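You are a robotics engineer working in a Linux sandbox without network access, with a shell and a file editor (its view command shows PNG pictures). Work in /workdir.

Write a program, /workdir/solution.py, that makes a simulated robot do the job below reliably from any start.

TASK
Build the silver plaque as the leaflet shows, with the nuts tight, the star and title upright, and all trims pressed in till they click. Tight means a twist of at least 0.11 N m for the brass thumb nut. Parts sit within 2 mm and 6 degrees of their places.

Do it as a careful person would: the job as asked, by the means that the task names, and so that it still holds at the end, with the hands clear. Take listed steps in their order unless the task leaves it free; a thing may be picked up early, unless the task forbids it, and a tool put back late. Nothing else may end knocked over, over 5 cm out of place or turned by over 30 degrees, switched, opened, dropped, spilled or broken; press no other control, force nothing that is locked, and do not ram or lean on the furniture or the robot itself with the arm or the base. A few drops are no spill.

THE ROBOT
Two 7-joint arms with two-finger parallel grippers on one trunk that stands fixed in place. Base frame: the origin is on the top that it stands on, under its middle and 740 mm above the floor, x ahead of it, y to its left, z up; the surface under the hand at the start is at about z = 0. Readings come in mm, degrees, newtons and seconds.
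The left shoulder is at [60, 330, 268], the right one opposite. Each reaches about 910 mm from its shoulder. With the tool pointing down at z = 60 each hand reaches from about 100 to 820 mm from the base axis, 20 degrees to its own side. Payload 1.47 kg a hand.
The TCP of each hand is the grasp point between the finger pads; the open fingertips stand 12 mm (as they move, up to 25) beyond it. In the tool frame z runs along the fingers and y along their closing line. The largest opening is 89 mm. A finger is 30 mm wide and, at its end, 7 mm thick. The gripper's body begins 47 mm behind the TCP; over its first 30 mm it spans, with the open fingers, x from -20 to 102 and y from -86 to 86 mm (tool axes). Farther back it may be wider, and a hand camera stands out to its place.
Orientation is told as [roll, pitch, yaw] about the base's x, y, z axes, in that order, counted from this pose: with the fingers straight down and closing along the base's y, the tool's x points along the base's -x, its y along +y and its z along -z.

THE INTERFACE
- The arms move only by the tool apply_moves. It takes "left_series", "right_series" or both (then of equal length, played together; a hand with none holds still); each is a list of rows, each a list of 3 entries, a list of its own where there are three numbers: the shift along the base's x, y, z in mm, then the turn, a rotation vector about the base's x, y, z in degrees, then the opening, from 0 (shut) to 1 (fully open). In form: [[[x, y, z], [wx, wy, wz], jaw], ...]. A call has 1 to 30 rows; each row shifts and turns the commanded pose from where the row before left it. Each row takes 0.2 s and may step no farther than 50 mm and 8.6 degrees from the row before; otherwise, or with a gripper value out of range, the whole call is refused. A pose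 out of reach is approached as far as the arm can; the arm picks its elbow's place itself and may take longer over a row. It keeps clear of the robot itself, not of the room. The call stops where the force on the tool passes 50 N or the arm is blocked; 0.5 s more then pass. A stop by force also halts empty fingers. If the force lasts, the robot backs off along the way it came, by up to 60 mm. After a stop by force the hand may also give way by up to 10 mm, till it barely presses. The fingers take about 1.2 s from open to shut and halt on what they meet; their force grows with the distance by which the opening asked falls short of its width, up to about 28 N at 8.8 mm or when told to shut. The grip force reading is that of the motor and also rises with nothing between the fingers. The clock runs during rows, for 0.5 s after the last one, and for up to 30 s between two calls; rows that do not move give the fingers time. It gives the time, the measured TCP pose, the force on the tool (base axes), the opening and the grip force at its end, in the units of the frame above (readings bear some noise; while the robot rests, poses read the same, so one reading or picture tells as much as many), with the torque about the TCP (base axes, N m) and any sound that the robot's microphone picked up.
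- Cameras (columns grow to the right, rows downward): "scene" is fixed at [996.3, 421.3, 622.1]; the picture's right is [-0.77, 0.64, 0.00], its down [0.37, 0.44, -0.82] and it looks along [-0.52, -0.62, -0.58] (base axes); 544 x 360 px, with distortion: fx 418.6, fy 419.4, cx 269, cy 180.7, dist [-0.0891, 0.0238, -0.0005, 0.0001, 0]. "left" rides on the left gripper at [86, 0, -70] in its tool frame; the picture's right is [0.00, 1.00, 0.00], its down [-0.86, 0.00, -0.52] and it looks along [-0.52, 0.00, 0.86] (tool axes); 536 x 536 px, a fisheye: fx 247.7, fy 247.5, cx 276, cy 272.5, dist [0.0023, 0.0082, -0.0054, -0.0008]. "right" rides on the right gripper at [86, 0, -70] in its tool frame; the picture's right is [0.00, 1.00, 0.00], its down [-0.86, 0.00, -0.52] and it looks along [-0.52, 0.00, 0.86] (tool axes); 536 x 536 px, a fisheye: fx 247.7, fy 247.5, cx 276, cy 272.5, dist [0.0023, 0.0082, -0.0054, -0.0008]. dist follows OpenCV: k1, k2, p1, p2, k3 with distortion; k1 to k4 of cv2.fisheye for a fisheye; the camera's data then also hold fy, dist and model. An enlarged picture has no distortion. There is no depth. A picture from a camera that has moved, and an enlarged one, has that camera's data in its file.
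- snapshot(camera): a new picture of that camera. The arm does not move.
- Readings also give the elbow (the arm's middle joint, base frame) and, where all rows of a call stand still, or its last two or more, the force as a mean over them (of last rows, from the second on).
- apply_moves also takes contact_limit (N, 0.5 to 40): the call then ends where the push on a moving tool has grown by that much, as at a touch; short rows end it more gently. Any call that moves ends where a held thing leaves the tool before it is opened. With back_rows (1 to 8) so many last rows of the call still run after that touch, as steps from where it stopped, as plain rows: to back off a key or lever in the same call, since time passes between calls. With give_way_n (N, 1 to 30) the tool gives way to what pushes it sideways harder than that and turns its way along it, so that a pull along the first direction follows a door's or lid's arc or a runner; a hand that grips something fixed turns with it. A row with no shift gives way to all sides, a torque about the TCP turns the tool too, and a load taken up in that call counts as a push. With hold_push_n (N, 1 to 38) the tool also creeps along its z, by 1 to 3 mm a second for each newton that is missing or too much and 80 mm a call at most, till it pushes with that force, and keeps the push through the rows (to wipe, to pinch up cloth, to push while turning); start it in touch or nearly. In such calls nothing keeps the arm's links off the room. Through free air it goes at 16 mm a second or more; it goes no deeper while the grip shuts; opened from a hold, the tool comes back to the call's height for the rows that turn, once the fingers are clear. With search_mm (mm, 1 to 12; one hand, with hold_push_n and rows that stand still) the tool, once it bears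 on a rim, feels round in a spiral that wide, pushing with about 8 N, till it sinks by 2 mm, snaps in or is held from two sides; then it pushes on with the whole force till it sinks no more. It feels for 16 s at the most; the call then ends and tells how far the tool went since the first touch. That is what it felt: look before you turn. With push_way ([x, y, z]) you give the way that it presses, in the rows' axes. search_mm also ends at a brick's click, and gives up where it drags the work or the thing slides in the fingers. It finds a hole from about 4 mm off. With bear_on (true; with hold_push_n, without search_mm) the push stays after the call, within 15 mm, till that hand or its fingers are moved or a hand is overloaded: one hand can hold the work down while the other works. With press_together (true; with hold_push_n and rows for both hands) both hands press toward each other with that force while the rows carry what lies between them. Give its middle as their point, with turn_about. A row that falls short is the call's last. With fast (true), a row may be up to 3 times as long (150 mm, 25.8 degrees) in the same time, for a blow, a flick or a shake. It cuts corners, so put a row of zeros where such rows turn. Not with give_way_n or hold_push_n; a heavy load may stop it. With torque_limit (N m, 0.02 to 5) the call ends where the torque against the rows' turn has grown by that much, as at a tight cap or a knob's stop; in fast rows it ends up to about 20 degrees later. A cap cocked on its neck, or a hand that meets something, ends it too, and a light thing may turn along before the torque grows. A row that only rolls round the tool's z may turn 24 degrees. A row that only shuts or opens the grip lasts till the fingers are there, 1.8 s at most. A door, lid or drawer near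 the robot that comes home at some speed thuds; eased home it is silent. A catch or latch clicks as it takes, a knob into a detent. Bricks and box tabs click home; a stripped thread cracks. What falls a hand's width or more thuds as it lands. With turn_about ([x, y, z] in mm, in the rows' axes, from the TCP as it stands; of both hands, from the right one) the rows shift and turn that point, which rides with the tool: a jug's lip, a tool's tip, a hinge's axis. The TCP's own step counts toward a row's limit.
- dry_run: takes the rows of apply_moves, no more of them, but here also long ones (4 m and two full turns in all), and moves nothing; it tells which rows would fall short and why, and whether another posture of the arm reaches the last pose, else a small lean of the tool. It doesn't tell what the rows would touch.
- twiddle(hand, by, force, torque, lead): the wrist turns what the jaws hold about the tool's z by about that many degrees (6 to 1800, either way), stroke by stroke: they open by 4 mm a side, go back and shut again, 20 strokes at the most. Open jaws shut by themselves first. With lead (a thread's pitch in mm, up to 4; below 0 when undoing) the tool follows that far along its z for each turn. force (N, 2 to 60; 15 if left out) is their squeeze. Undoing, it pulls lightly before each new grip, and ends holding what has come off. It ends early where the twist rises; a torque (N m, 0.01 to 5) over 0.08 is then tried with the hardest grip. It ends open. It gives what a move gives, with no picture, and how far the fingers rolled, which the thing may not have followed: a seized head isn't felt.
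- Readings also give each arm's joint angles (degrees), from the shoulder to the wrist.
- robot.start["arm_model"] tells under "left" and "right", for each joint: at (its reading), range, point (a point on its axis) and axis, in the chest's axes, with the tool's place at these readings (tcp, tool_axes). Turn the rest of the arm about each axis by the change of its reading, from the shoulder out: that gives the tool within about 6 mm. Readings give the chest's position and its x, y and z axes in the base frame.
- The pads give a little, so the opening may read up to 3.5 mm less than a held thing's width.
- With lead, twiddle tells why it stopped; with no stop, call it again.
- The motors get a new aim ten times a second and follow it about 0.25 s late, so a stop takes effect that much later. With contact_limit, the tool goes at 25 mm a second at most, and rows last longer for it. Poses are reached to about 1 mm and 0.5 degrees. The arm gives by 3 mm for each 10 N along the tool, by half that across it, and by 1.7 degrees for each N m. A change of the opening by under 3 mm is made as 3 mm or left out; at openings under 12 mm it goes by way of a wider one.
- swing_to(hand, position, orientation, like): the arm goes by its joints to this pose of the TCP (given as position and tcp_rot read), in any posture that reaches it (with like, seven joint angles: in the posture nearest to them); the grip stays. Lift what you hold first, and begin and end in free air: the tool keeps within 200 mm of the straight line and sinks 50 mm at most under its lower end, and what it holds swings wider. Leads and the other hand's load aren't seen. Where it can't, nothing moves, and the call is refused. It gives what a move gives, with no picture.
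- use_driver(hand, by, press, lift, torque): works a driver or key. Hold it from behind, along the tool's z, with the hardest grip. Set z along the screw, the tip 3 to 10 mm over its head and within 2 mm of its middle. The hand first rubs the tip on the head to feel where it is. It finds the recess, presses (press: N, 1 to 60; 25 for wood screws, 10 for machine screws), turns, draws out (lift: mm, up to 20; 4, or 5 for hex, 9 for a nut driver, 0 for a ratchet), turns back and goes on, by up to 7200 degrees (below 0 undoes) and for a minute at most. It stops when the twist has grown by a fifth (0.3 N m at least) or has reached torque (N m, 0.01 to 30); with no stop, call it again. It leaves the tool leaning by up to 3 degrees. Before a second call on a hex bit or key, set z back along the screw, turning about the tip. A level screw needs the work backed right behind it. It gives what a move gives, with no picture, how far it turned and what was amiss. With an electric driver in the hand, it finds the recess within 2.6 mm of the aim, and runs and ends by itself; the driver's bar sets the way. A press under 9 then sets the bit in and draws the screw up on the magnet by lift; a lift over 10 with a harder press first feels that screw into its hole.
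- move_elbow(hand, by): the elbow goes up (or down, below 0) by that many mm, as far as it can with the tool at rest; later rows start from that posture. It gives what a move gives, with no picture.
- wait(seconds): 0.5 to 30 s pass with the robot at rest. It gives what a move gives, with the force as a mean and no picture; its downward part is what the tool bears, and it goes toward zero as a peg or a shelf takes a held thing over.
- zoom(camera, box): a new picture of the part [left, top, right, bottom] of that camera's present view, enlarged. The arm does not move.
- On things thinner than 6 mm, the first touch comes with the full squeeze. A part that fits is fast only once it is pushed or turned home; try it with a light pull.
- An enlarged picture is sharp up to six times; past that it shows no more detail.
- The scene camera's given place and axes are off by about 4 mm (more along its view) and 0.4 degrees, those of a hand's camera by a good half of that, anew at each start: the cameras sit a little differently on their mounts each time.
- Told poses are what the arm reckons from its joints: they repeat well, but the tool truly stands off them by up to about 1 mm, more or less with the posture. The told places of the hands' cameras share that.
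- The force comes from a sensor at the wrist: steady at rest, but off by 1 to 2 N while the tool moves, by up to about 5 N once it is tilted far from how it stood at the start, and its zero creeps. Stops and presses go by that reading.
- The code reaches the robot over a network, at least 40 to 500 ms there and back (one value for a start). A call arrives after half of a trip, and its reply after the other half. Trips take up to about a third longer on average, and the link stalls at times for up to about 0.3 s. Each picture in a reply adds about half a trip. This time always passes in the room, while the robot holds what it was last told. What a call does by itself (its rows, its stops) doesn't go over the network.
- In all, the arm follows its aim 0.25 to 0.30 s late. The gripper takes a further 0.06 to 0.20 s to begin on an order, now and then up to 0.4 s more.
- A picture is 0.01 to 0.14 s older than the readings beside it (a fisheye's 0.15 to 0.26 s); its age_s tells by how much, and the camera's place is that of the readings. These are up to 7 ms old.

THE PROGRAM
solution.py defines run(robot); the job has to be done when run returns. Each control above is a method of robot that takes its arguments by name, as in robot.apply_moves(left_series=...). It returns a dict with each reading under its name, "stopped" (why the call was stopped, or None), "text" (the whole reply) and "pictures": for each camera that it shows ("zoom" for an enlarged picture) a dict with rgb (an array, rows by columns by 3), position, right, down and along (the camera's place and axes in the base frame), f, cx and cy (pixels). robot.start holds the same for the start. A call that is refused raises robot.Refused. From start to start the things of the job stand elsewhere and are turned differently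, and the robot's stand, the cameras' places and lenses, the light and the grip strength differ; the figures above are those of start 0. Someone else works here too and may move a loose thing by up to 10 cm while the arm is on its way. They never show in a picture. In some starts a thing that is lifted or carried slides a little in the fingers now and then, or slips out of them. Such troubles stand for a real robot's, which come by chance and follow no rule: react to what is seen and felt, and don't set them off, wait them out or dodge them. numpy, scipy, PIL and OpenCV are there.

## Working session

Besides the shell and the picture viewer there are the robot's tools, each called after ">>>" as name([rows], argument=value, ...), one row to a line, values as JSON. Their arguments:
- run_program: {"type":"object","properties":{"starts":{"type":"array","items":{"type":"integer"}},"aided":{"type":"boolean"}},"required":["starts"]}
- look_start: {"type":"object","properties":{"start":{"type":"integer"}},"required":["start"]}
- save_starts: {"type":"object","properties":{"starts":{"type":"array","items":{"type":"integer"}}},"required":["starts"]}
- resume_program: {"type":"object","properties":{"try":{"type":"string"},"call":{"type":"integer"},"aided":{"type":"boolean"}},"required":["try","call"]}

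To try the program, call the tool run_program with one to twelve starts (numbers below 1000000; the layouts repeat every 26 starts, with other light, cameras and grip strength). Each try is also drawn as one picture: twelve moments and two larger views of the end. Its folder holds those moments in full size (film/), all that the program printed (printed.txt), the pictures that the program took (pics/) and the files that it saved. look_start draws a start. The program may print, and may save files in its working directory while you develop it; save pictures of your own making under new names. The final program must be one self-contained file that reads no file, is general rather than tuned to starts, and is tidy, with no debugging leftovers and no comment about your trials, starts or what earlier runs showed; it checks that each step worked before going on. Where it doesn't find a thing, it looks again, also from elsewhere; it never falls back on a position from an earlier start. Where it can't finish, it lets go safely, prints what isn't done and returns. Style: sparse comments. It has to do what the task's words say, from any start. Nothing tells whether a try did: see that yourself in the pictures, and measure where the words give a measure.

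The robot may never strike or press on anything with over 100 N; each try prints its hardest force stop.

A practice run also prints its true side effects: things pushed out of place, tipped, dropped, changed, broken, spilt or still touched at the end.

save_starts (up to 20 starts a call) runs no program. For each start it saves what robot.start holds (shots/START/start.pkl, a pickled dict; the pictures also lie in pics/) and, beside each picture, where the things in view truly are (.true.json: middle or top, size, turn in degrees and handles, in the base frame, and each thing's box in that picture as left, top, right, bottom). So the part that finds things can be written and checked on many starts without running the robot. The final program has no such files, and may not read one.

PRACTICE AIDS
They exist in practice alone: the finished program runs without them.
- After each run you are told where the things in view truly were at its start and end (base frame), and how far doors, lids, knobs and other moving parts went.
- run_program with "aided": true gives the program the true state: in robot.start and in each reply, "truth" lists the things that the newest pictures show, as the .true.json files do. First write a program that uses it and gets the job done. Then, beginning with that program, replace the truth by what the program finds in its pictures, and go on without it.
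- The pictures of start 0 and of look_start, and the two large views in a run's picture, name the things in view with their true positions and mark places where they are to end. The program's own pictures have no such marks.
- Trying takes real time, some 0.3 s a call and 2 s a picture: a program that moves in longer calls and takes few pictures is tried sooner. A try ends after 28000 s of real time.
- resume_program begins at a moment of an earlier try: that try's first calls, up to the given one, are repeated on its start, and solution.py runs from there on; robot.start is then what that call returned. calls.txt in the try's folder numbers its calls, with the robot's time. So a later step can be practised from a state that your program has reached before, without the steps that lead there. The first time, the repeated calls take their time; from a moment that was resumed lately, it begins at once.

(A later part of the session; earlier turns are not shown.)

```bash
cd /workdir && ls && wc -l src/*.py && cat dev/reloc.py && cat dev/fv.py
```

```text
__pycache__
build.sh
dev
mont.py
pics
runs
shots
solution.py
src
start0
v
    89 src/a_geometry.py
   269 src/b_vision.py
   135 src/c_parts.py
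   314 src/d_finding.py
   282 src/e_arm.py
   189 src/f_planning.py
   291 src/g_bench.py
   572 src/h_job.py
  2141 total
"""reloc.py part parts glob kinds: re-run locate on logged views, print what changes"""
import sys; sys.path.insert(0,'/workdir/dev')
from fv import *
part,parts=int(sys.argv[1]),int(sys.argv[2]); kinds=sys.argv[4].split(','); i=0; same=0; seen=set()
for d in sorted(glob.glob('/workdir/runs/'+sys.argv[3])):
    run=d.split('/')[-1]
    for n,name,rough,at,q in allpk(d+'/locs.pkl'):
        key=(run,name,*(rough//12))
        if name not in kinds or key in seen: continue
        seen.add(key); i+=1
        if i%parts!=part: continue
        a,qq=locate([LV(pic(run,k)) for k in (n-2,n-1,n)],BYNAME[name],rough)
        if max(q,qq)<.4 or (a is not None and at is not None and apart(a,at)<1.5 and abs(tilt_of(a)-tilt_of(at))<8 and (q>.4)==(qq>.4)): same+=1
        else: print(run[4:],n,name,at is not None and round(tilt_of(at)),round(q,2),'->',a is not None and round(tilt_of(a)),round(qq,2),end=' | ',flush=True)
print('same',same)
"""overlay logged fits: fv.py run picno [picno...]"""
import sys; sys.path.insert(0,'/workdir/dev')
from dbg import *
def allpk(f):
    out=[]
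    with open(f,'rb') as h:
        while True:
            try: out.append(pickle.load(h))
            except EOFError: return out
def pic(run,n): return glob.glob(f'/workdir/runs/{run}/{n:03d}_*.view')[0]
import json
def JV(path):
    d=json.load(open(path.replace('.png','.json'))); d['rgb']=cv2.imread(path)[...,::-1].copy(); d.setdefault('model',None); return View(d,Mount())
```

```bash
cd /workdir && cat src/c_parts.py src/d_finding.py
```

```text
# Each part has its origin in the middle of the face that it sits on, and x toward the plaque's top end.
BOARD, SHEET, LAYER, LEDGE, POST_TOP, PIN_TOP, SHOULDER = 20.0, 5.0, 5.2, 50.5, 62.5, 51.0, 45.0
TRAY, STRIP, CARD_REST = 6.0, 12.0, 14.0
CORNERS = [(57, 35), (57, -35), (-57, -35), (-57, 35)]
WINDOW_X, GEM_X, TITLE_X = 19.0, -24.0, -45.0


def oblong(length, width, z, bevel=0.0, x=0.0):
    a, b = length / 2, width / 2
    corners = [(a, b - bevel), (a - bevel, b), (bevel - a, b), (-a, b - bevel)] if bevel else [(a, b), (-a, b)]
    corners += [(-p, -q) for p, q in corners]
    return np.array([(x + p, q, z) for p, q in corners], float)


def ring(radius, z, sides=24, x=0.0, y=0.0):
    return np.array([radius * heading((k + 0.5) * 360 / sides) + (x, y, z) for k in range(sides)])


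def rings(*sizes):
    return [ring(radius, z) for radius, z in sizes]


def star_outline(z):
    return np.array([(21.8, 10.6)[k % 2] * heading(36 * k) + UP * z for k in range(10)])


def star_solid(thickness):
    corners = star_outline(0)
    points = [np.vstack([corners[[k - 1, k, k + 1]], -0.3 * corners[k]]) for k in range(0, 10, 2)]
    return Solid([np.vstack([point, point + UP * thickness]) for point in points],
                 [corners + UP * thickness], [corners, ring(2.7, 0)[::-1]])


class Sheet:
    """A flat part; ways lists the bearing, width, middle and merit of each grip, and bars the pieces of its face."""

    def __init__(self, name, colour, loops, period, ways, seat, bars=None):
        self.name, self.colour, self.loops, self.period, self.ways, self.seat = name, colour, loops, period, ways, seat
        self.face = Face(loops, 2.0 if period == 360 else 1.0)
        self.height = loops[0][0, 2]
        self.points, self.bars = np.vstack([loops[0], loops[0] * (1, 1, 0)]), bars or loops[:1]


def card(colour, window, level):
    hole, half = oblong(window, window, SHEET, 0.0 if colour == "brown" else window / 10, WINDOW_X), window / 2
    low, high = WINDOW_X - half, WINDOW_X + half
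    ways = [(0, low + 67, ((low - 67) / 2, 0), 3.0), (0, 67 - high, ((67 + high) / 2, 0), 0.0)]
    ways += [(90, 45 - half, (WINDOW_X, side * (45 + half) / 2), 0.0) for side in (-1, 1)]
    bars = [box(x, y, [SHEET]) for x, y in (((-67, low), (-45, 45)), ((high, 67), (-45, 45)),
                                            ((low, high), (-45, -half)), ((low, high), (half, 45)))]
    return Sheet(f"{colour} card", colour, [oblong(134, 90, SHEET, 2.0), hole[::-1]], 360, ways,
                 flat(0, 0, BOARD + LAYER * level), bars)


def post(x, y, radius, low, top, rim):
    bevel = radius - rim
    return np.vstack([ring(r, z, 24, x, y) for r, z in ((radius, low), (radius, top - 1.3 * bevel),
                                                        (rim + 0.65 * bevel, top - 0.5 * bevel), (rim, top))])


def posts(*sizes):
    return Solid([post(*size) for size in sizes], [post(*size)[-24:] for size in sizes], spacing=0.5)


def corner_posts(corners, low):
    return posts(*[(x, y, 3.0, low, POST_TOP, 1.95) for x, y in corners])


MIRROR = Sheet("mirror tile", "grey", [oblong(51.7, 51.7, 4.0, 1.5), ring(6.8, 4.0, 8)[::-1]], 90,
               [(angle, 51.7, offset * heading(angle + 90)[:2], 3 - abs(offset) / 6)
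                for angle in (0, 90) for offset in (0, -10, 10, -20, 20)], flat(WINDOW_X, 0, BOARD))
BROWN, BLACK, BLUE, RED, SILVER = (card(*sizes, level) for level, sizes in enumerate(
    (("brown", 54.5), ("black", 43.3), ("blue", 50.0), ("red", 56.0), ("silver", 63.0))))
SHEETS = [BROWN, MIRROR, BLACK, BLUE, RED, SILVER]
FRONT = SILVER.seat[2, 3] + SHEET

BOARD_SOLID = Solid([np.concatenate([oblong(170 - inset, 126 - inset, z, 1.0) for inset, z in
                                     ((4, 0), (0, 2), (0, 17), (1.6, 19), (6, 20))])], spacing=2.5)
TRAY_LOOPS = [oblong(250, 220, TRAY, x=30), oblong(26, 210, STRIP)]
TRAY_FACE = Face(TRAY_LOOPS, 3.0)
POST_HEAD = np.vstack([ring(radius, SHOULDER, x=WINDOW_X) for radius in range(2, 7)])
MIDDLE_POST = posts((WINDOW_X, 0, 2.4, SHOULDER, PIN_TOP, 1.6), (WINDOW_X, 0, 4.9, 30.0, SHOULDER, 4.3))
FRONT_FACE = Face([carry(SILVER.seat, loop) for loop in SILVER.loops] + [oblong(8, 32, FRONT, x=TITLE_X)[::-1]]
                  + [ring(3.6, FRONT, 8, GEM_X, y)[::-1] for y in (-22, 0, 22)], 0.8)
BOARD_LOOPS = [oblong(170, 126, BOARD - 4)]
TITLE_BORDER, TITLE_TAB = Face([oblong(14.5, 45.6, 8)], 1.0), Face([oblong(4.6, 30, -4.8)[::-1]], 0.5)


class Kind:
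    """A kind of small part.

    period is the turn after which it looks the same, 0 if it is round; hold is the height at which it is gripped;
    ways lists the bearing, width and middle of each grip; foot is the pin or tab under it.
    """

    def __init__(self, name, colour, count, solid, outline, period, hold, ways, foot=None):
        self.name, self.colour, self.count, self.solid, self.outline = name, colour, count, solid, outline
        self.period, self.hold, self.ways, self.foot = period, hold, ways, foot
        self.points = solid.points if foot is None else np.vstack([solid.points, foot])
        self.height, self.depth = self.points[:, 2].max(), -self.points[:, 2].min()
        self.middle = UP * self.height / 2

    def covers(self, at, point):
        outline = carry(at, self.outline)[:, :2].astype(np.float32)
        return cv2.pointPolygonTest(outline, (float(point[0]), float(point[1])), True) > -3.5


def round_ways(width):
    return [(angle, width, 0.0) for angle in range(0, 360, 15)]


COLLAR_SOLID = Solid([np.vstack(rings((7.9, 0), (7.9, 8)))], [ring(7.9, 8), ring(3.4, 8)[::-1]],
                     [ring(7.9, 0), ring(3.4, 0)[::-1]])
NUT_SOLID = Solid([np.vstack(rings((8.9, 0), (8.9, 11.8), (7, 14.1), (3.5, 15.6), (0.5, 16)))], [ring(8.8, 11.9)],
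                  [ring(8.9, 0), ring(3.1, 0)[::-1]])
GEM_SOLID = Solid([np.vstack(rings((6.9, 0), (6.9, 8.2), (4.1, 11)))], rings((6.9, 8.2), (4.1, 11)), [ring(6.9, 0)])
TITLE_SOLID = Solid([np.vstack([oblong(17 - inset, 47.6 - inset, z, 0.5) for inset, z in
                                ((1, 0), (0, 0.5), (0, 7.5), (1, 8))])])
COLLAR = Kind("collar", "black", 4, COLLAR_SOLID, ring(7.5, 0), 0, 5.8, round_ways(15.6))
NUT = Kind("nut", "gold", 4, NUT_SOLID, ring(9, 0), 0, 7.0, round_ways(17.8))
RED_GEM, BLUE_GEM = (Kind(f"{colour} gem", colour, count, GEM_SOLID, ring(7, 0), 0, 5.6, round_ways(13.6),
                          np.vstack(rings((2.6, 0), (2.6, -4.5)))) for colour, count in (("red", 1), ("blue", 2)))
TITLE = Kind("title", "gold", 1, TITLE_SOLID, oblong(18, 47, 0), 180, 5.6,
             [(angle, 47.6 if angle % 180 else 17.0, 0.0) for angle in range(0, 360, 90)],
             np.vstack([oblong(6.5, 30, z) for z in (0, -4.8)]))
STAR = Kind("star", "gold", 1, star_solid(10.7), star_outline(0), 72, 7.0,
            [(angle, 39.4, -2.1 if angle % 72 else 2.1) for angle in range(0, 360, 36)])
KINDS = [TITLE, STAR, NUT, RED_GEM, BLUE_GEM, COLLAR]
GEMS = (RED_GEM, BLUE_GEM)

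NUT_LEAD, NUT_BASE = POST_TOP - 2.3, FRONT + COLLAR.height
TRIMS = [(TITLE, flat(TITLE_X, 0, FRONT)), (RED_GEM, flat(GEM_X, 0, FRONT)), (BLUE_GEM, flat(GEM_X, 22, FRONT)),
         (BLUE_GEM, flat(GEM_X, -22, FRONT)), (STAR, flat(WINDOW_X, 0, SHOULDER))]


def ramp(value, low, high):
    return np.clip((value - low) / (high - low), 0, 1)


def disc(radius):
    return cv2.getStructuringElement(cv2.MORPH_ELLIPSE, (2 * int(radius) + 1,) * 2)


def correlate(image, kernel):
    return cv2.filter2D(image.astype(np.float32), -1, kernel.astype(np.float32))


def white_of(rgb):
    """The camera's colour cast, from the brightest of the nearly grey pixels."""
    pixels = cv2.blur(rgb, (5, 5)).reshape(-1, 3)
    top = pixels.max(1)
    pixels = pixels[(top - pixels.min(1) < 0.22 * top) & (top < 245) & (top > 90)]
    if len(pixels) < 500:
        return np.ones(3, np.float32)
    white = np.median(pixels[pixels[:, 1] >= np.median(pixels[:, 1])], 0)
    return white / white.mean()


def evidence(rgb, colour, scale, gleam=0.0):
    """How much each pixel, at scale pixels per mm, looks like a part of that colour; black gleams from above."""
    r, g, b = cv2.split(cv2.GaussianBlur(rgb, (0, 0), 0.8))
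    top = np.maximum(np.maximum(r, g), b) + 15
    if colour == "gold":
        return ramp((np.minimum(1.15 * r, g) - b) / top, 0.17, 0.29)
    if colour == "red":
        return ramp((r - 1.3 * g + 0.3 * np.minimum(b, g + 20)) / top, 0.18, 0.32)
    if colour == "blue":
        return ramp((b - np.maximum(r, g)) / top, 0.10, 0.22)
    not_mat = ramp((g - r) / top, 0.17, 0.09)
    grey = not_mat * ramp((r - b) / top, 0.14, 0.07) * ramp((b - g) / top, 0.22, 0.14)
    around = spread(g, cv2.MORPH_CLOSE, 13 * scale)
    darker = ramp(1 - g / (around + 1), 0.12, 0.28)
    alone = 1 - spread(not_mat * ramp(g / (around + 1), 0.7, 0.85), cv2.MORPH_OPEN, 11 * scale)
    bright = max(np.percentile(g, 98), 2 * np.average(g, weights=1.001 - not_mat) * (not_mat.mean() < 0.9))
    return grey * np.maximum(darker, alone * ramp(g / bright - gleam, 0.66, 0.5))


def shade(rgb, colour):
    """How much each pixel looks like a wide face of that colour."""
    if colour in ("red", "blue"):
        return evidence(rgb, colour, 1.0)
    r, g, b = cv2.split(rgb)
    top = rgb.max(-1) + 15
    light = top / np.percentile(top, 97)
    if colour == "brown":
        return ramp((g - b) / top, 0.08, 0.16) * ramp((r - g) / top, 0.04, 0.1)
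    if colour == "board":
        return ramp((r - g) / top, -0.06, 0.03) * ramp(light, 0.85, 0.6) * ramp((r - b) / top, 0.55, 0.4)
    grey = ramp(np.ptp(rgb, axis=-1) / top, 0.26, 0.16)
    return grey * {"black": ramp(light, 0.62, 0.42), "silver": ramp(light, 0.42, 0.62), "grey": 1.0}[colour]


def spread(image, operation, radius):
    """A morphological operation with a wide disc, worked out on a smaller picture."""
    shrink = max(1.0, radius / 16)
    small = cv2.resize(image, None, fx=1 / shrink, fy=1 / shrink, interpolation=cv2.INTER_AREA)
    return cv2.resize(cv2.morphologyEx(small, operation, disc(radius / shrink)), image.shape[::-1])


class TopView:
    """A view laid out on the level z, with rows along x and columns along y."""

    def __init__(self, view, low, high, z, cell=0.6):
        self.low, self.z, self.cell = np.array(low[:2], float), z, cell
        x, y = np.meshgrid(*(np.arange(a, b, cell) for a, b in zip(low[:2], high[:2])), indexing="ij")
        self.points = np.dstack([x, y, np.full_like(x, z)])
        pixels = view.project(self.points)
        self.rgb = view.sample(pixels, view.blurred(0.4 * cell * view.scale(self.points.mean((0, 1)))) if cell > 1 else None)
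        self.rgb[..., :3] /= view.mount.white
        self.shown = view.shows(pixels, 0)

    def stamp(self, outline, size):
        mask = np.zeros((2 * size + 1,) * 2, np.uint8)
        corners = ((outline[:, 1::-1] / self.cell + size) * 16).round().astype(np.int32)
        return cv2.fillPoly(mask, [corners], 1, shift=4).astype(np.float32)

    def matches(self, seen, outline, yaws, least):
        """Poses at which the outline is filled, and its surroundings are not, best first."""
        size, scores = int((norm(outline[:, :2]).max() + 7) / self.cell), []
        for yaw in yaws:
            inside = self.stamp(carry(flat(0, 0, 0, yaw), outline), size)
            around = cv2.dilate(inside, disc(6 / self.cell)) - cv2.dilate(inside, disc(2.5 / self.cell))
            scores.append(correlate(seen * self.shown, inside / inside.sum() - 1.2 * around / around.sum()))
        return self.peaks(np.array(scores), yaws, least, 10)

    def outlines(self, loops, colours, period=360):
        """Poses at which edges run along the loops and the face between them has one of the colours, best first."""
        light = cv2.GaussianBlur(np.log(self.rgb + 20), (0, 0), 0.8)
        down, right = np.gradient(light, axis=(0, 1))
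        slant = ((down + 1j * right) ** 2).sum(-1)
        slant = slant / (abs(slant) + 0.03 ** 2) * cv2.erode(self.shown.astype(np.uint8), disc(2))
        tint = np.max([shade(self.rgb, colour) for colour in colours], 0) * self.shown
        edge, size = Face(loops, self.cell), int(norm(loops[0][:, :2]).max() / self.cell) + 4
        yaws, scores = np.arange(0, period, 3 if size * self.cell > 100 else 5), []
        for yaw in yaws:
            at = flat(0, 0, 0, yaw)
            along = carry(at, edge.tangents)
            lines = np.zeros((2 * size + 1,) * 2, complex)
            cells = (carry(at, edge.points)[:, :2] / self.cell + size).round().astype(int)
            np.add.at(lines, tuple(cells.T), -(along[:, 0] + 1j * along[:, 1]) ** 2 / len(cells))
            sharp = sum(correlate(part(slant), part(lines)) for part in (np.real, np.imag))
            face = abs(sum(self.stamp(carry(at, loop), size) * (-1) ** k for k, loop in enumerate(loops)))
            scores.append(sharp * (0.25 + correlate(tint, face / face.sum())))
        return self.peaks(np.array(scores), yaws, 0.3, 25)

    def peaks(self, scores, yaws, least, spacing):
        best, found = scores.max(0) * self.shown, []
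        while len(found) < 12:
            at = np.unravel_index(best.argmax(), best.shape)
            if best[at] < least:
                break
            found.append((float(best[at]), flat(*self.points[at], yaws[scores[:, at[0], at[1]].argmax()])))
            best[norm(self.points - self.points[at]) < spacing] = 0
        return found

    def rim(self, at):
        """The share of the way round a small thing on which it has a sharp edge."""
        rays = np.array([heading(angle) for angle in range(0, 360, 15)])
        cells = ((at[:2, 3] + rays[:, None, :2] * np.arange(3.5, 12, self.cell)[:, None] - self.low) / self.cell)
        cells = cells.astype(np.float32)
        profile = cv2.remap(cv2.GaussianBlur(self.rgb, (0, 0), 0.8), cells[..., 1], cells[..., 0], cv2.INTER_LINEAR)
        change = norm(profile[:, 3:] - profile[:, :-3]) / ((profile[:, 3:] + profile[:, :-3]).mean(-1) + 40)
        return float(np.mean(ramp(change.max(1), 0.08, 0.2)))

    def small_parts(self):
        """(kind, score, pose) of all that looks like a small part."""
        seen = {colour: evidence(self.rgb, colour, 1 / self.cell, 0.2) for colour in ("gold", "red", "blue", "black")}
        found = []
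        for kind in KINDS:
            yaws = np.arange(0, kind.period or 1, 9)
            for score, at in self.matches(seen[kind.colour], kind.outline, yaws, 0.66 if kind.period else 0.45):
                score *= self.rim(at) if kind is COLLAR else 1
                if score > 0.42:
                    found.append((kind, score, at))
                    corners = (carry(at, kind.outline)[:, 1::-1] - self.low[::-1]) / self.cell
                    for image in seen.values():
                        cv2.fillPoly(image, [corners.round().astype(np.int32)], 0)
        return found


def beside(layer, steps, pixels):
    """The layer's values so many pixels inward and outward."""
    stride = max(1, int(round(pixels / (steps[1] - steps[0]))))
    padded = np.pad(layer, ((0, 0), (stride, stride)), "edge")
    return padded[:, :-2 * stride], padded[:, 2 * stride:]


def board_edge(profile, steps):
    """Favours the change from dark brown to green on the way out."""
    light = profile.mean(-1) + 20
    greenness = 200 * (profile[..., 1] - profile[..., 0]) / light
    change = np.maximum(np.gradient(greenness, axis=1), 0)
    dark = ramp(np.divide(*beside(light, steps, 4)), 1.45, 1.2)
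    return change, change * dark * ramp(beside(greenness, steps, 4)[1], 0, 25)


def crispness(view, points):
    """How much fine contrast the view has at these points."""
    return float(view.sample(view.project(points), abs(view.blurred(0.7) - view.blurred(2.0))).mean())


def dark_line(profile, steps):
    """Favours a thin line that is darker than both its sides."""
    light = np.log(profile[..., :2].mean(-1) + 20)
    return -light, 40 * np.maximum(np.minimum(*beside(light, steps, 5)) - light, 0)


def tinted(view, colour, place):
    """The view with a fourth layer that tells where the colour is."""
    out = copy.copy(view)
    out.rgb = np.dstack([view.rgb, evidence(view.rgb / view.mount.white, colour, float(view.scale(place)))])
    out.blurs = {}
    return out


def tinted_edge(profile, steps):
    """Favours edges with the part's colour inside and without it outside."""
    change = norm(np.gradient(profile[..., :3], axis=1)) * 150 / (profile[..., :3].mean(-1) + 40)
    inside, outside = beside(profile[..., 3], steps, 3)
    return change, np.minimum(change, 8 + change / 4) * (0.1 + inside * (1.25 - outside))


def crossing(eyes, points):
    """The point nearest to the lines of sight."""
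    rays = (points - eyes) / norm(points - eyes)[:, None]
    across = np.eye(3) - rays[:, :, None] * rays[:, None]
    return np.linalg.solve(across.sum(0) + 1e-4 * np.eye(3), np.einsum("nij,nj->i", across, eyes) + 1e-4 * points[0])


def coverage(views, kind, at):
    """How well the part's colour fills its figure in the tinted views, and ends there; a gem's pin is white."""
    scores = []
    for view in views:
        def figure(pieces):
            mask = np.zeros(view.rgb.shape[:2], np.uint8)
            for piece in pieces:
                cv2.fillConvexPoly(mask, cv2.convexHull(view.project(carry(at, piece)).round().astype(np.int32)), 1)
            return mask

        body, tint = figure(kind.solid.pieces), view.rgb[..., 3]
        near = cv2.distanceTransform(1 - body, cv2.DIST_L2, 3) < 2 * view.scale(at[:3, 3])
        if kind in GEMS and carry(inverse(at), view.place)[2] < 0:
            body[figure([kind.foot]) > 0] = 0
        near &= view.hidden == 0
        scores.append((tint * body)[near].sum() / (np.maximum(tint, body)[near].sum() + 1))
    return float(np.mean(scores))


def read_title(views, at):
    """The title's pose by its border line, turned so that its x is the lettering's up, and how clearly it reads."""
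    at, quality = fit(views, TITLE_BORDER, at, (2, 2, 2, 8, 5, 4), (2, 1.3, 0.8, 0.8), dark_line)
    up, along = np.meshgrid(np.arange(-0.7, 2.2, 0.15), np.arange(0.0, 8.0, 0.15))
    bare = np.dstack([up, along, np.full_like(up, 8)])
    # The upper half of the two Ls holds far less ink than the place opposite to it.
    ink = np.zeros(2)
    for view in views:
        for k, side in enumerate((1, -1)):
            light = view.sample(view.project(carry(at, bare * (side, side, 1))))[..., :2].mean(-1)
            ink[k] += np.mean(1 - light / cv2.dilate(light, disc(9)).clip(1))
    sureness = (ink[1] - ink[0]) / (ink.sum() + 0.05 * len(views))
    return at @ flat(0, 0, 0, 180 * (sureness < 0)), quality * ramp(abs(sureness), 0.03, 0.12)


def underside(views, kind, at):
    """How clearly the title's tab, or the dark hole of a nut or the star, shows where that pose has it."""
    views = [view for view in views if carry(inverse(at), view.place)[2] < -0.4 * norm(view.place - at[:3, 3])]
    if not views:
        return 0.0
    if kind is TITLE:
        return fit(views, TITLE_TAB, at, (0.7, 0.7, 1, 2, 2, 1), (1.3, 0.8, 0.8), any_edge)[1] - 0.2
    hole, rim = (np.array([view.sample(view.project(carry(at, ring(radius, 0))))[:, :3].mean(1) + 1 for view in views])
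                 for radius in (1.9, 3.9))
    return np.median(1 - hole / rim)


def slants(kind, level, quality):
    """The axes from which to look for a part that does not lie flat."""
    tilts = {STAR: (15,), TITLE: (30,), COLLAR: (30, 60, 90)}.get(kind, (35, 90, 135))
    found = [turn(tilt * heading(way)) @ level for tilt in tilts for way in range(0, 360, 45)]
    if kind is TITLE:
        found += [level @ turn((0, tilt, 0)) for tilt in (-90, -55, 55, 90)]
    if kind is STAR and quality < 0.6:
        found += [turn(UP * way) @ turn((0, tilt, 0)) for way in range(0, 360, 20) for tilt in (-80, -45, 45)]
    return found


def locate(views, kind, rough):
    """The pose of the small part near rough, however it lies, and how well it fits."""
    views = [tinted(view, kind.colour, rough) for view in views]
    sights = []
    for view in views:
        top = TopView(view, rough - 45, rough + 45, rough[2])
        found = top.matches(top.rgb[..., 3], kind.outline, np.arange(0, kind.period or 1, 6), 0.25)
        if found:
            sights.append((view.place, max(found, key=lambda f: f[0] - norm(f[1][:3, 3] - rough) / 50)[1]))
    if len(sights) < 2:
        return None, 0.0
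    middle = crossing(np.array([eye for eye, _ in sights]), np.array([at[:3, 3] for _, at in sights]))
    level, loose = sights[1][1][:3, :3], (4, 4, 4, 15, 15, 8)

    def tried(place, axes, spreads, reaches):
        return fit(views, kind.solid, pose(place - axes @ kind.middle, axes), spreads, reaches, tinted_edge)

    def judged(at, quality):
        return at, (quality + coverage(views, kind, at)) / 2

    flips = [level, turn((180, 0, 0))] if kind in GEMS else [level]
    places = [middle] + [place + UP * rise for place in (middle, rough) for rise in (-5, 5)] + [rough]
    best = surest(judged(*tried(place, axes, (4, 4, 4, 0, 0, 8 * bool(kind.period)), (4, 2, 1, 1)))
                  for place in places for axes in flips)
    better = carry(best[0], kind.middle)
    tries = [tried(place, axes, loose, (3, 2)) for axes in slants(kind, level, best[1])
             for place in [middle] + [better] * int(norm(better - middle) > 2.5)]
    free = surest(judged(*fit(views, kind.solid, at, loose, (2, 1, 1), tinted_edge))
                  for at, _ in sorted(tries, key=lambda t: -t[1])[:5] + [best])
    at, quality = free if free[1] > best[1] + 0.025 and 5 < tilt_of(free[0]) < 165 else best
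    twin = at @ pose(UP * min(kind.height, 12.5), turn((180, 0, 0)))
    if kind.colour == "gold":
        twin = fit(views, kind.solid, twin, (2, 2, 2, 5, 5, 3 * bool(kind.period)), (2, 1, 1), tinted_edge)[0]
        at = twin if underside(views, kind, twin) > max(0.35, underside(views, kind, at)) else at
    if kind is TITLE and tilt_of(at) < 60:
        return read_title(views, at)
    if kind is COLLAR and tilt_of(at) > 90:
        at = twin
    if not kind.period:
        at = pose(at[:3, 3], turn(UP * bearing(at[:3, 2])) @ turn((0, tilt_of(at), 0)))
    return at, quality


def locate_sheet(views, sheet, rough):
    """The pose of a sheet near rough that may lie at a slant, and how well it fits."""
    loose = (15, 15, 15, 15, 15, 8)
    slants = [np.zeros(3)] + [tilt * heading(way) for tilt in (15, 32) for way in range(0, 360, 45)]
    tries = [fit(views, sheet.face, nudged(rough, np.r_[0, 0, rise, slant]), loose, (12, 8, 5))
             for slant in slants for rise in (-8, 12)]
    tries = [fit(views, sheet.face, at, loose, (5, 3, 2, 1, 1)) for at, _ in sorted(tries, key=lambda t: -t[1])[:6]]
    return surest(tries)


def side_shown(view, sheet, at):
    """Which side is up, if what lies there has this sheet's window and colour; a card's back is brown."""
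    if fit([view], Face(sheet.loops[1:], 1.0), at, (0.2, 0.2, 0, 0, 0, 0), (1.5,))[1] < 0.4:
        return None
    inside = view.project(carry(at, sheet.face.points + 3 * np.cross(UP, sheet.face.tangents)))
    face, back = (view.sample(inside, shade(view.rgb / view.mount.white, colour)).mean()
                  for colour in (sheet.colour if sheet in (BROWN, BLUE, RED) else "grey", "brown"))
    return "face" if face > 0.4 or sheet is MIRROR else "back" if back > 0.6 else None
```

```bash
cd /workdir && cat src/a_geometry.py src/b_vision.py
```

```text
"""Builds the silver plaque: cards, mirror, collars, nuts, title, gems and star."""
import copy
import functools
import itertools

import cv2
import numpy as np
from scipy.spatial.transform import Rotation

# Lengths are in mm, angles in degrees, poses are 4 x 4 matrices in the base frame.
UP = np.array([0.0, 0.0, 1.0])
FINGERS_DOWN = np.diag([-1.0, 1.0, -1.0])


def turn(vector):
    return Rotation.from_rotvec(np.asarray(vector, float), degrees=True).as_matrix()


def turn_of(axes):
    return Rotation.from_matrix(axes).as_rotvec(degrees=True)


def pose(place=(0, 0, 0), axes=None):
    out = np.eye(4)
    out[:3, 3] = place
    if axes is not None:
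        out[:3, :3] = axes
    return out


def flat(x, y, z, yaw=0.0):
    return pose((x, y, z), turn(UP * yaw))


def inverse(a):
    return pose(-a[:3, :3].T @ a[:3, 3], a[:3, :3].T)


def carry(a, points):
    return np.asarray(points, float) @ a[:3, :3].T + a[:3, 3]


def shifted(a, by):
    return pose(a[:3, 3] + by, a[:3, :3])


def wrap(angle, period=360.0):
    return (angle + period / 2) % period - period / 2


def yaw_of(axes):
    q = Rotation.from_matrix(axes[:3, :3]).as_quat()
    return wrap(2 * np.degrees(np.arctan2(q[2], q[3])))


def tilt_of(a):
    return np.degrees(np.arccos(np.clip(a[2, 2], -1, 1)))


def bearing(vector):
    return np.degrees(np.arctan2(vector[1], vector[0]))


def heading(angle):
    return np.array([np.cos(np.radians(angle)), np.sin(np.radians(angle)), 0.0])


def norm(vector):
    return np.linalg.norm(vector, axis=-1)


def apart(a, b):
    return norm(a[:2, 3] - b[:2, 3])


def box(x, y, z):
    return np.array([(a, b, c) for a in x for b in y for c in z], float)


def tool_axes(yaw, lean=0.0):
    """Fingers down; a positive lean lifts the camera's side."""
    return turn(UP * yaw) @ FINGERS_DOWN @ turn((0, lean, 0))


def tip_reach(gap):
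    return np.interp(gap, (0, 12, 18, 30, 45, 65, 89), (24.3, 24.9, 25.0, 24.6, 23.3, 19.9, 12.0))


CAMERA = pose((86, 0, -70), turn((0, -31.25, 0)) @ turn((0, 0, 90)))


class Mount:
    """How far a camera sits off its told place, in the camera's own frame."""

    def __init__(self):
        self.fix = np.eye(4)
        self.white = np.ones(3, np.float32)
        self.known = False


class View:
    def __init__(self, picture, mount):
        self.rgb = np.asarray(picture["rgb"], np.float32)
        self.lens = {key: picture.get(key) for key in ("f", "fy", "cx", "cy", "dist", "model")}
        axes = np.column_stack([picture[key] for key in ("right", "down", "along")])
        self.told = pose(picture["position"], Rotation.from_matrix(axes).as_matrix())
        self.mount = mount
        self.hidden = self.tool = None
        self.blurs = {}

    @property
    def pose(self):
        return self.told @ self.mount.fix

    @property
    def place(self):
        return self.pose[:3, 3]

    def within(self, frame):
        """The same view, with that frame in place of the base's."""
        out = copy.copy(self)
        out.told = inverse(frame) @ self.told
        return out

    def riding(self):
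        return self.within(self.tool)

    def project(self, points, camera=None):
        return through_lens(self.lens, carry(inverse(self.pose if camera is None else camera), points))

    def scale(self, points):
        """Pixels per mm at these points."""
        seen = carry(inverse(self.pose), points)
        depth = norm(seen) if self.lens["model"] == "fisheye" else seen[..., 2]
        return self.lens["f"] / np.maximum(depth, 1.0)

    def sample(self, pixels, image=None):
        grid = pixels.astype(np.float32).reshape(len(pixels), -1, 2)
        image = self.rgb if image is None else image
        out = cv2.remap(image, grid[..., 0], grid[..., 1], cv2.INTER_LINEAR, borderMode=cv2.BORDER_REPLICATE)
        return out.reshape(pixels.shape[:-1] + image.shape[2:])

    def blurred(self, radius):
        radius = max(0.7, round(2 * radius) / 2)
        if radius not in self.blurs:
            self.blurs[radius] = cv2.GaussianBlur(self.rgb, (0, 0), radius)
        return self.blurs[radius]

    def hide(self, boxes):
        """Marks what lies behind these convex bodies as not seen."""
        if self.hidden is None:
            self.hidden = np.zeros(self.rgb.shape[:2], np.uint8)
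        for corners in boxes:
            points = np.concatenate([(corners + k * (corners[:, None] - corners)).reshape(-1, 3) for k in (0.25, 0.5)])
            ahead = carry(inverse(self.pose), points)[:, 2] > 8
            if ahead.any():
                rim = cv2.convexHull(self.project(points[ahead]).clip(-1e4, 1e4).round().astype(np.int32))
                cv2.fillConvexPoly(self.hidden, rim, 255)

    def shows(self, pixels, margin=2):
        rows, columns = self.rgb.shape[:2]
        inside = (pixels >= margin).all(-1) & (pixels <= (columns - 1 - margin, rows - 1 - margin)).all(-1)
        if self.hidden is not None:
            inside &= self.sample(pixels, self.hidden) == 0
        return inside


def through_lens(lens, seen):
    f, k = np.array([lens["f"], lens["fy"] or lens["f"]]), lens["dist"]
    centre = np.array([lens["cx"], lens["cy"]])
    if lens["model"] == "fisheye":
        radius = np.maximum(norm(seen[..., :2]), 1e-9)
        angle = np.arctan2(radius, seen[..., 2])
        bent = angle * np.polyval([k[3], k[2], k[1], k[0], 1], angle ** 2)
        return centre + f * seen[..., :2] * (bent / radius)[..., None]
    plane = seen[..., :2] / np.maximum(seen[..., 2:], 1e-3)
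    if k is not None:
        plane = plane * np.polyval([k[4], k[1], k[0], 1], np.minimum((plane ** 2).sum(-1), 1.5))[..., None]
    return centre + f * plane


def zoom_box(lens, seen):
    """The box of a fisheye's picture whose undistorted enlargement takes in these points."""
    plane = np.clip(seen[:, :2] / np.maximum(seen[:, 2:], 1), (-1.0, -1.75), (1.0, 0.25))
    half = max(np.ptp(plane, axis=0).max() / 2, 0.19)
    centre = np.clip((plane.min(0) + plane.max(0)) / 2, (half - 1, half - 1.75), 1 - half)
    corners = through_lens(lens, box(*(centre[:, None] + (-half, half)), [1])).reshape(2, 2, 2)
    sides = corners[0, :, 0].max(), corners[:, 0, 1].max(), corners[1, :, 0].min(), corners[:, 1, 1].min()
    return [int(np.clip(round(side), 0, 535)) for side in sides]


def along_loop(corners, spacing, margin=0.0):
    """Points and unit tangents spread evenly round a closed polygon."""
    sides = np.roll(corners, -1, 0) - corners
    lengths = norm(sides)
    ends = np.cumsum(lengths)
    count = max(8, int(ends[-1] / spacing))
    run = (np.arange(count) + 0.5) * ends[-1] / count
    side = np.searchsorted(ends, run)
    left = ends[side] - run
    tangents = sides[side] / lengths[side, None]
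    points = corners[side] + tangents * (lengths[side] - left)[:, None]
    keep = np.minimum(left, lengths[side] - left) >= np.minimum(margin, 0.3 * lengths[side])
    return points[keep], tangents[keep]


class Face:
    """A flat top face, given by loops that have the face on their left."""

    def __init__(self, loops, spacing=2.0):
        found = [along_loop(np.asarray(loop, float), spacing, 1.0) for loop in loops]
        self.points, self.tangents = (np.concatenate(part) for part in zip(*found))

    def contour(self, eye):
        return self.points, self.tangents


class Solid:
    """A union of convex pieces, each given by points, with level loops that show from above or from below."""

    def __init__(self, pieces, above=(), below=(), spacing=0.8):
        self.pieces, self.spacing = [np.asarray(piece, float) for piece in pieces], spacing
        self.points = np.concatenate(self.pieces)
        self.rims = [(side, along_loop(loop[::side], spacing)) for side, loops in ((1, above), (-1, below))
                     for loop in loops]

    def contour(self, eye):
        sight = self.points.mean(0) - eye
        sight /= norm(sight)
        right = np.cross(sight, np.eye(3)[np.argmin(abs(sight))])
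        right /= norm(right)
        axes = np.column_stack([right, np.cross(right, sight), sight])

        def plane(points):
            seen = (points - eye) @ axes
            return (100 * seen[:, :2] / seen[:, 2:]).astype(np.float32)

        loops = [piece[cv2.convexHull(plane(piece), returnPoints=False)[:, 0]] for piece in self.pieces]
        hulls = [plane(loop) for loop in loops]
        found = [rim for side, rim in self.rims if side * (eye[2] - rim[0][0, 2]) > 0.25 * norm(eye)]
        for loop in loops:
            points, tangents = along_loop(loop, self.spacing)
            keep, seen = np.ones(len(points), bool), plane(points)
            for other, hull in zip(loops, hulls):
                if other is not loop:
                    side, to = np.roll(hull, -1, 0) - hull, seen[:, None] - hull
                    keep &= (side[:, 0] * to[..., 1] - side[:, 1] * to[..., 0] < -0.05 * norm(side)).any(1)
            found.append((points[keep], tangents[keep]))
        return tuple(np.concatenate(part) for part in zip(*found))


def first_edge(profile, steps):
    """Favours the first change of colour on the way out of a matt face."""
    change = norm(np.gradient(profile, axis=1))
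    strayed = np.maximum.accumulate(norm(profile - profile[:, :2].mean(1, keepdims=True)), 1)
    before = np.pad(strayed, ((0, 0), (5, 0)))[:, :-5]
    return change, change * np.exp(-(before / 45) ** 2)


def any_edge(profile, steps):
    """Favours the nearest clear edge, however strong the others are."""
    change = norm(np.gradient(profile, axis=1)) * 150 / (profile.mean(-1) + 40)
    return change, np.minimum(change, 6 + change / 8)


class Edges:
    """The edges that one view shows near a shape's contour."""

    def __init__(self, view, shape, at, reach, judge):
        self.view = view
        points, tangents = shape.contour(carry(inverse(at), view.place))
        pixels = view.project(carry(at, points))
        along = view.project(carry(at, points + 0.1 * tangents)) - pixels
        along /= np.maximum(norm(along), 1e-9)[:, None]
        outward = along[:, ::-1] * (-1, 1)
        scale = view.scale(carry(at, points))
        span = max(reach * np.median(scale), 4.0)
        steps = np.linspace(-span, span, 2 * min(int(span / 0.7), 20) + 1)
        lines = pixels[:, None] + steps[:, None] * outward[:, None]
        width = min(0.25 * shape_spacing(points) * np.median(scale), 3.0)
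        blurred = view.blurred(0.6 * (steps[1] - steps[0]))
        profile = sum(view.sample(lines + k * width * along[:, None], blurred) for k in (-1, 0, 1)) / 3
        change, liking = judge(profile, steps)
        peak = (change[:, 1:-1] >= change[:, :-2]) & (change[:, 1:-1] >= change[:, 2:])
        liking = liking[:, 1:-1] * peak * np.exp(-0.7 * (steps[1:-1] / span) ** 2)
        best, rows = liking.argmax(1) + 1, np.arange(len(points))
        low, top, high = (change[rows, best + k] for k in (-1, 0, 1))
        offset = steps[best] + (steps[1] - steps[0]) * 0.5 * (high - low) / np.maximum(2 * top - low - high, 1e-6)
        offset = np.clip(offset, -span, span)
        keep = view.shows(lines[:, [0, -1]]).all(1)
        self.share_shown = keep.mean()
        self.points, self.outward, self.scale = points[keep], outward[keep], scale[keep]
        self.found = (pixels + offset[:, None] * outward)[keep]
        self.weight = np.clip(liking.max(1) / 6, 0, 1)[keep]

    def miss(self, at, fix=None):
        camera = None if fix is None else self.view.told @ fix
        return ((self.view.project(carry(at, self.points), camera) - self.found) * self.outward).sum(1) / self.scale


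def shape_spacing(points):
    return np.median(norm(np.diff(points, axis=0)))


def nudged(a, step, middle=np.zeros(3)):
    axes = turn(step[3:]) @ a[:3, :3]
    return pose(carry(a, middle) + step[:3] - axes @ middle, axes)


def descend(misses, weight, step, loose, width):
    """Robust least squares on a step that is held near zero by the spreads in loose."""
    loose, step = np.asarray(loose, float), step.copy()
    free = np.flatnonzero(loose)
    for _ in range(4):
        miss = misses(step)
        slope = np.column_stack([(misses(step + 0.01 * np.eye(len(step))[k]) - miss) / 0.01 for k in free])
        trust = weight / (1 + (miss / width) ** 2) ** 2 / 0.5 ** 2
        system = slope.T @ (slope * trust[:, None]) + np.diag(loose[free] ** -2)
        step[free] -= np.linalg.solve(system, slope.T @ (trust * miss) + step[free] / loose[free] ** 2)
    return step


def fit(views, shape, guess, loose, reaches, judge=first_edge):
    """The pose near guess that lays the shape on the views' edges, and the share of it that agrees."""
    step, middle = np.zeros(6), UP * shape.points[:, 2].mean()
    for reach in reaches:
        edges = [Edges(view, shape, nudged(guess, step, middle), reach, judge) for view in views]
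        weight = np.concatenate([e.weight for e in edges])

        def misses(trial):
            at = nudged(guess, trial, middle)
            return np.concatenate([e.miss(at) for e in edges])

        if len(weight) < 12:
            return guess, 0.0
        step = descend(misses, weight, step, loose, 0.5 * reach)
    return nudged(guess, step, middle), float(np.mean(weight * np.exp(-(misses(step) / 0.5) ** 2)))


def surest(fits):
    return max(fits, key=lambda found: found[1])


def calibrate(views, shape, guess, loose, reaches, judge=first_edge):
    """Fits the shape and the camera's mount together; the views must differ by rolls of the wrist."""
    mount = views[0].mount
    step, first = np.zeros(12), mount.fix
    for reach in reaches:
        edges = [Edges(view, shape, nudged(guess, step[:6]), reach, judge) for view in views]
        weight = np.concatenate([e.weight for e in edges])

        def misses(trial):
            at, fix = nudged(guess, trial[:6]), nudged(first, trial[6:])
            return np.concatenate([e.miss(at, fix) for e in edges])

        step = descend(misses, weight, step, (*loose, 2, 2, 3, 0.3, 0.3, 0.3), 0.5 * reach)
        mount.fix = nudged(first, step[6:])
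    return nudged(guess, step[:6]), float(np.mean(weight * np.exp(-(misses(step) / 0.5) ** 2)))
```

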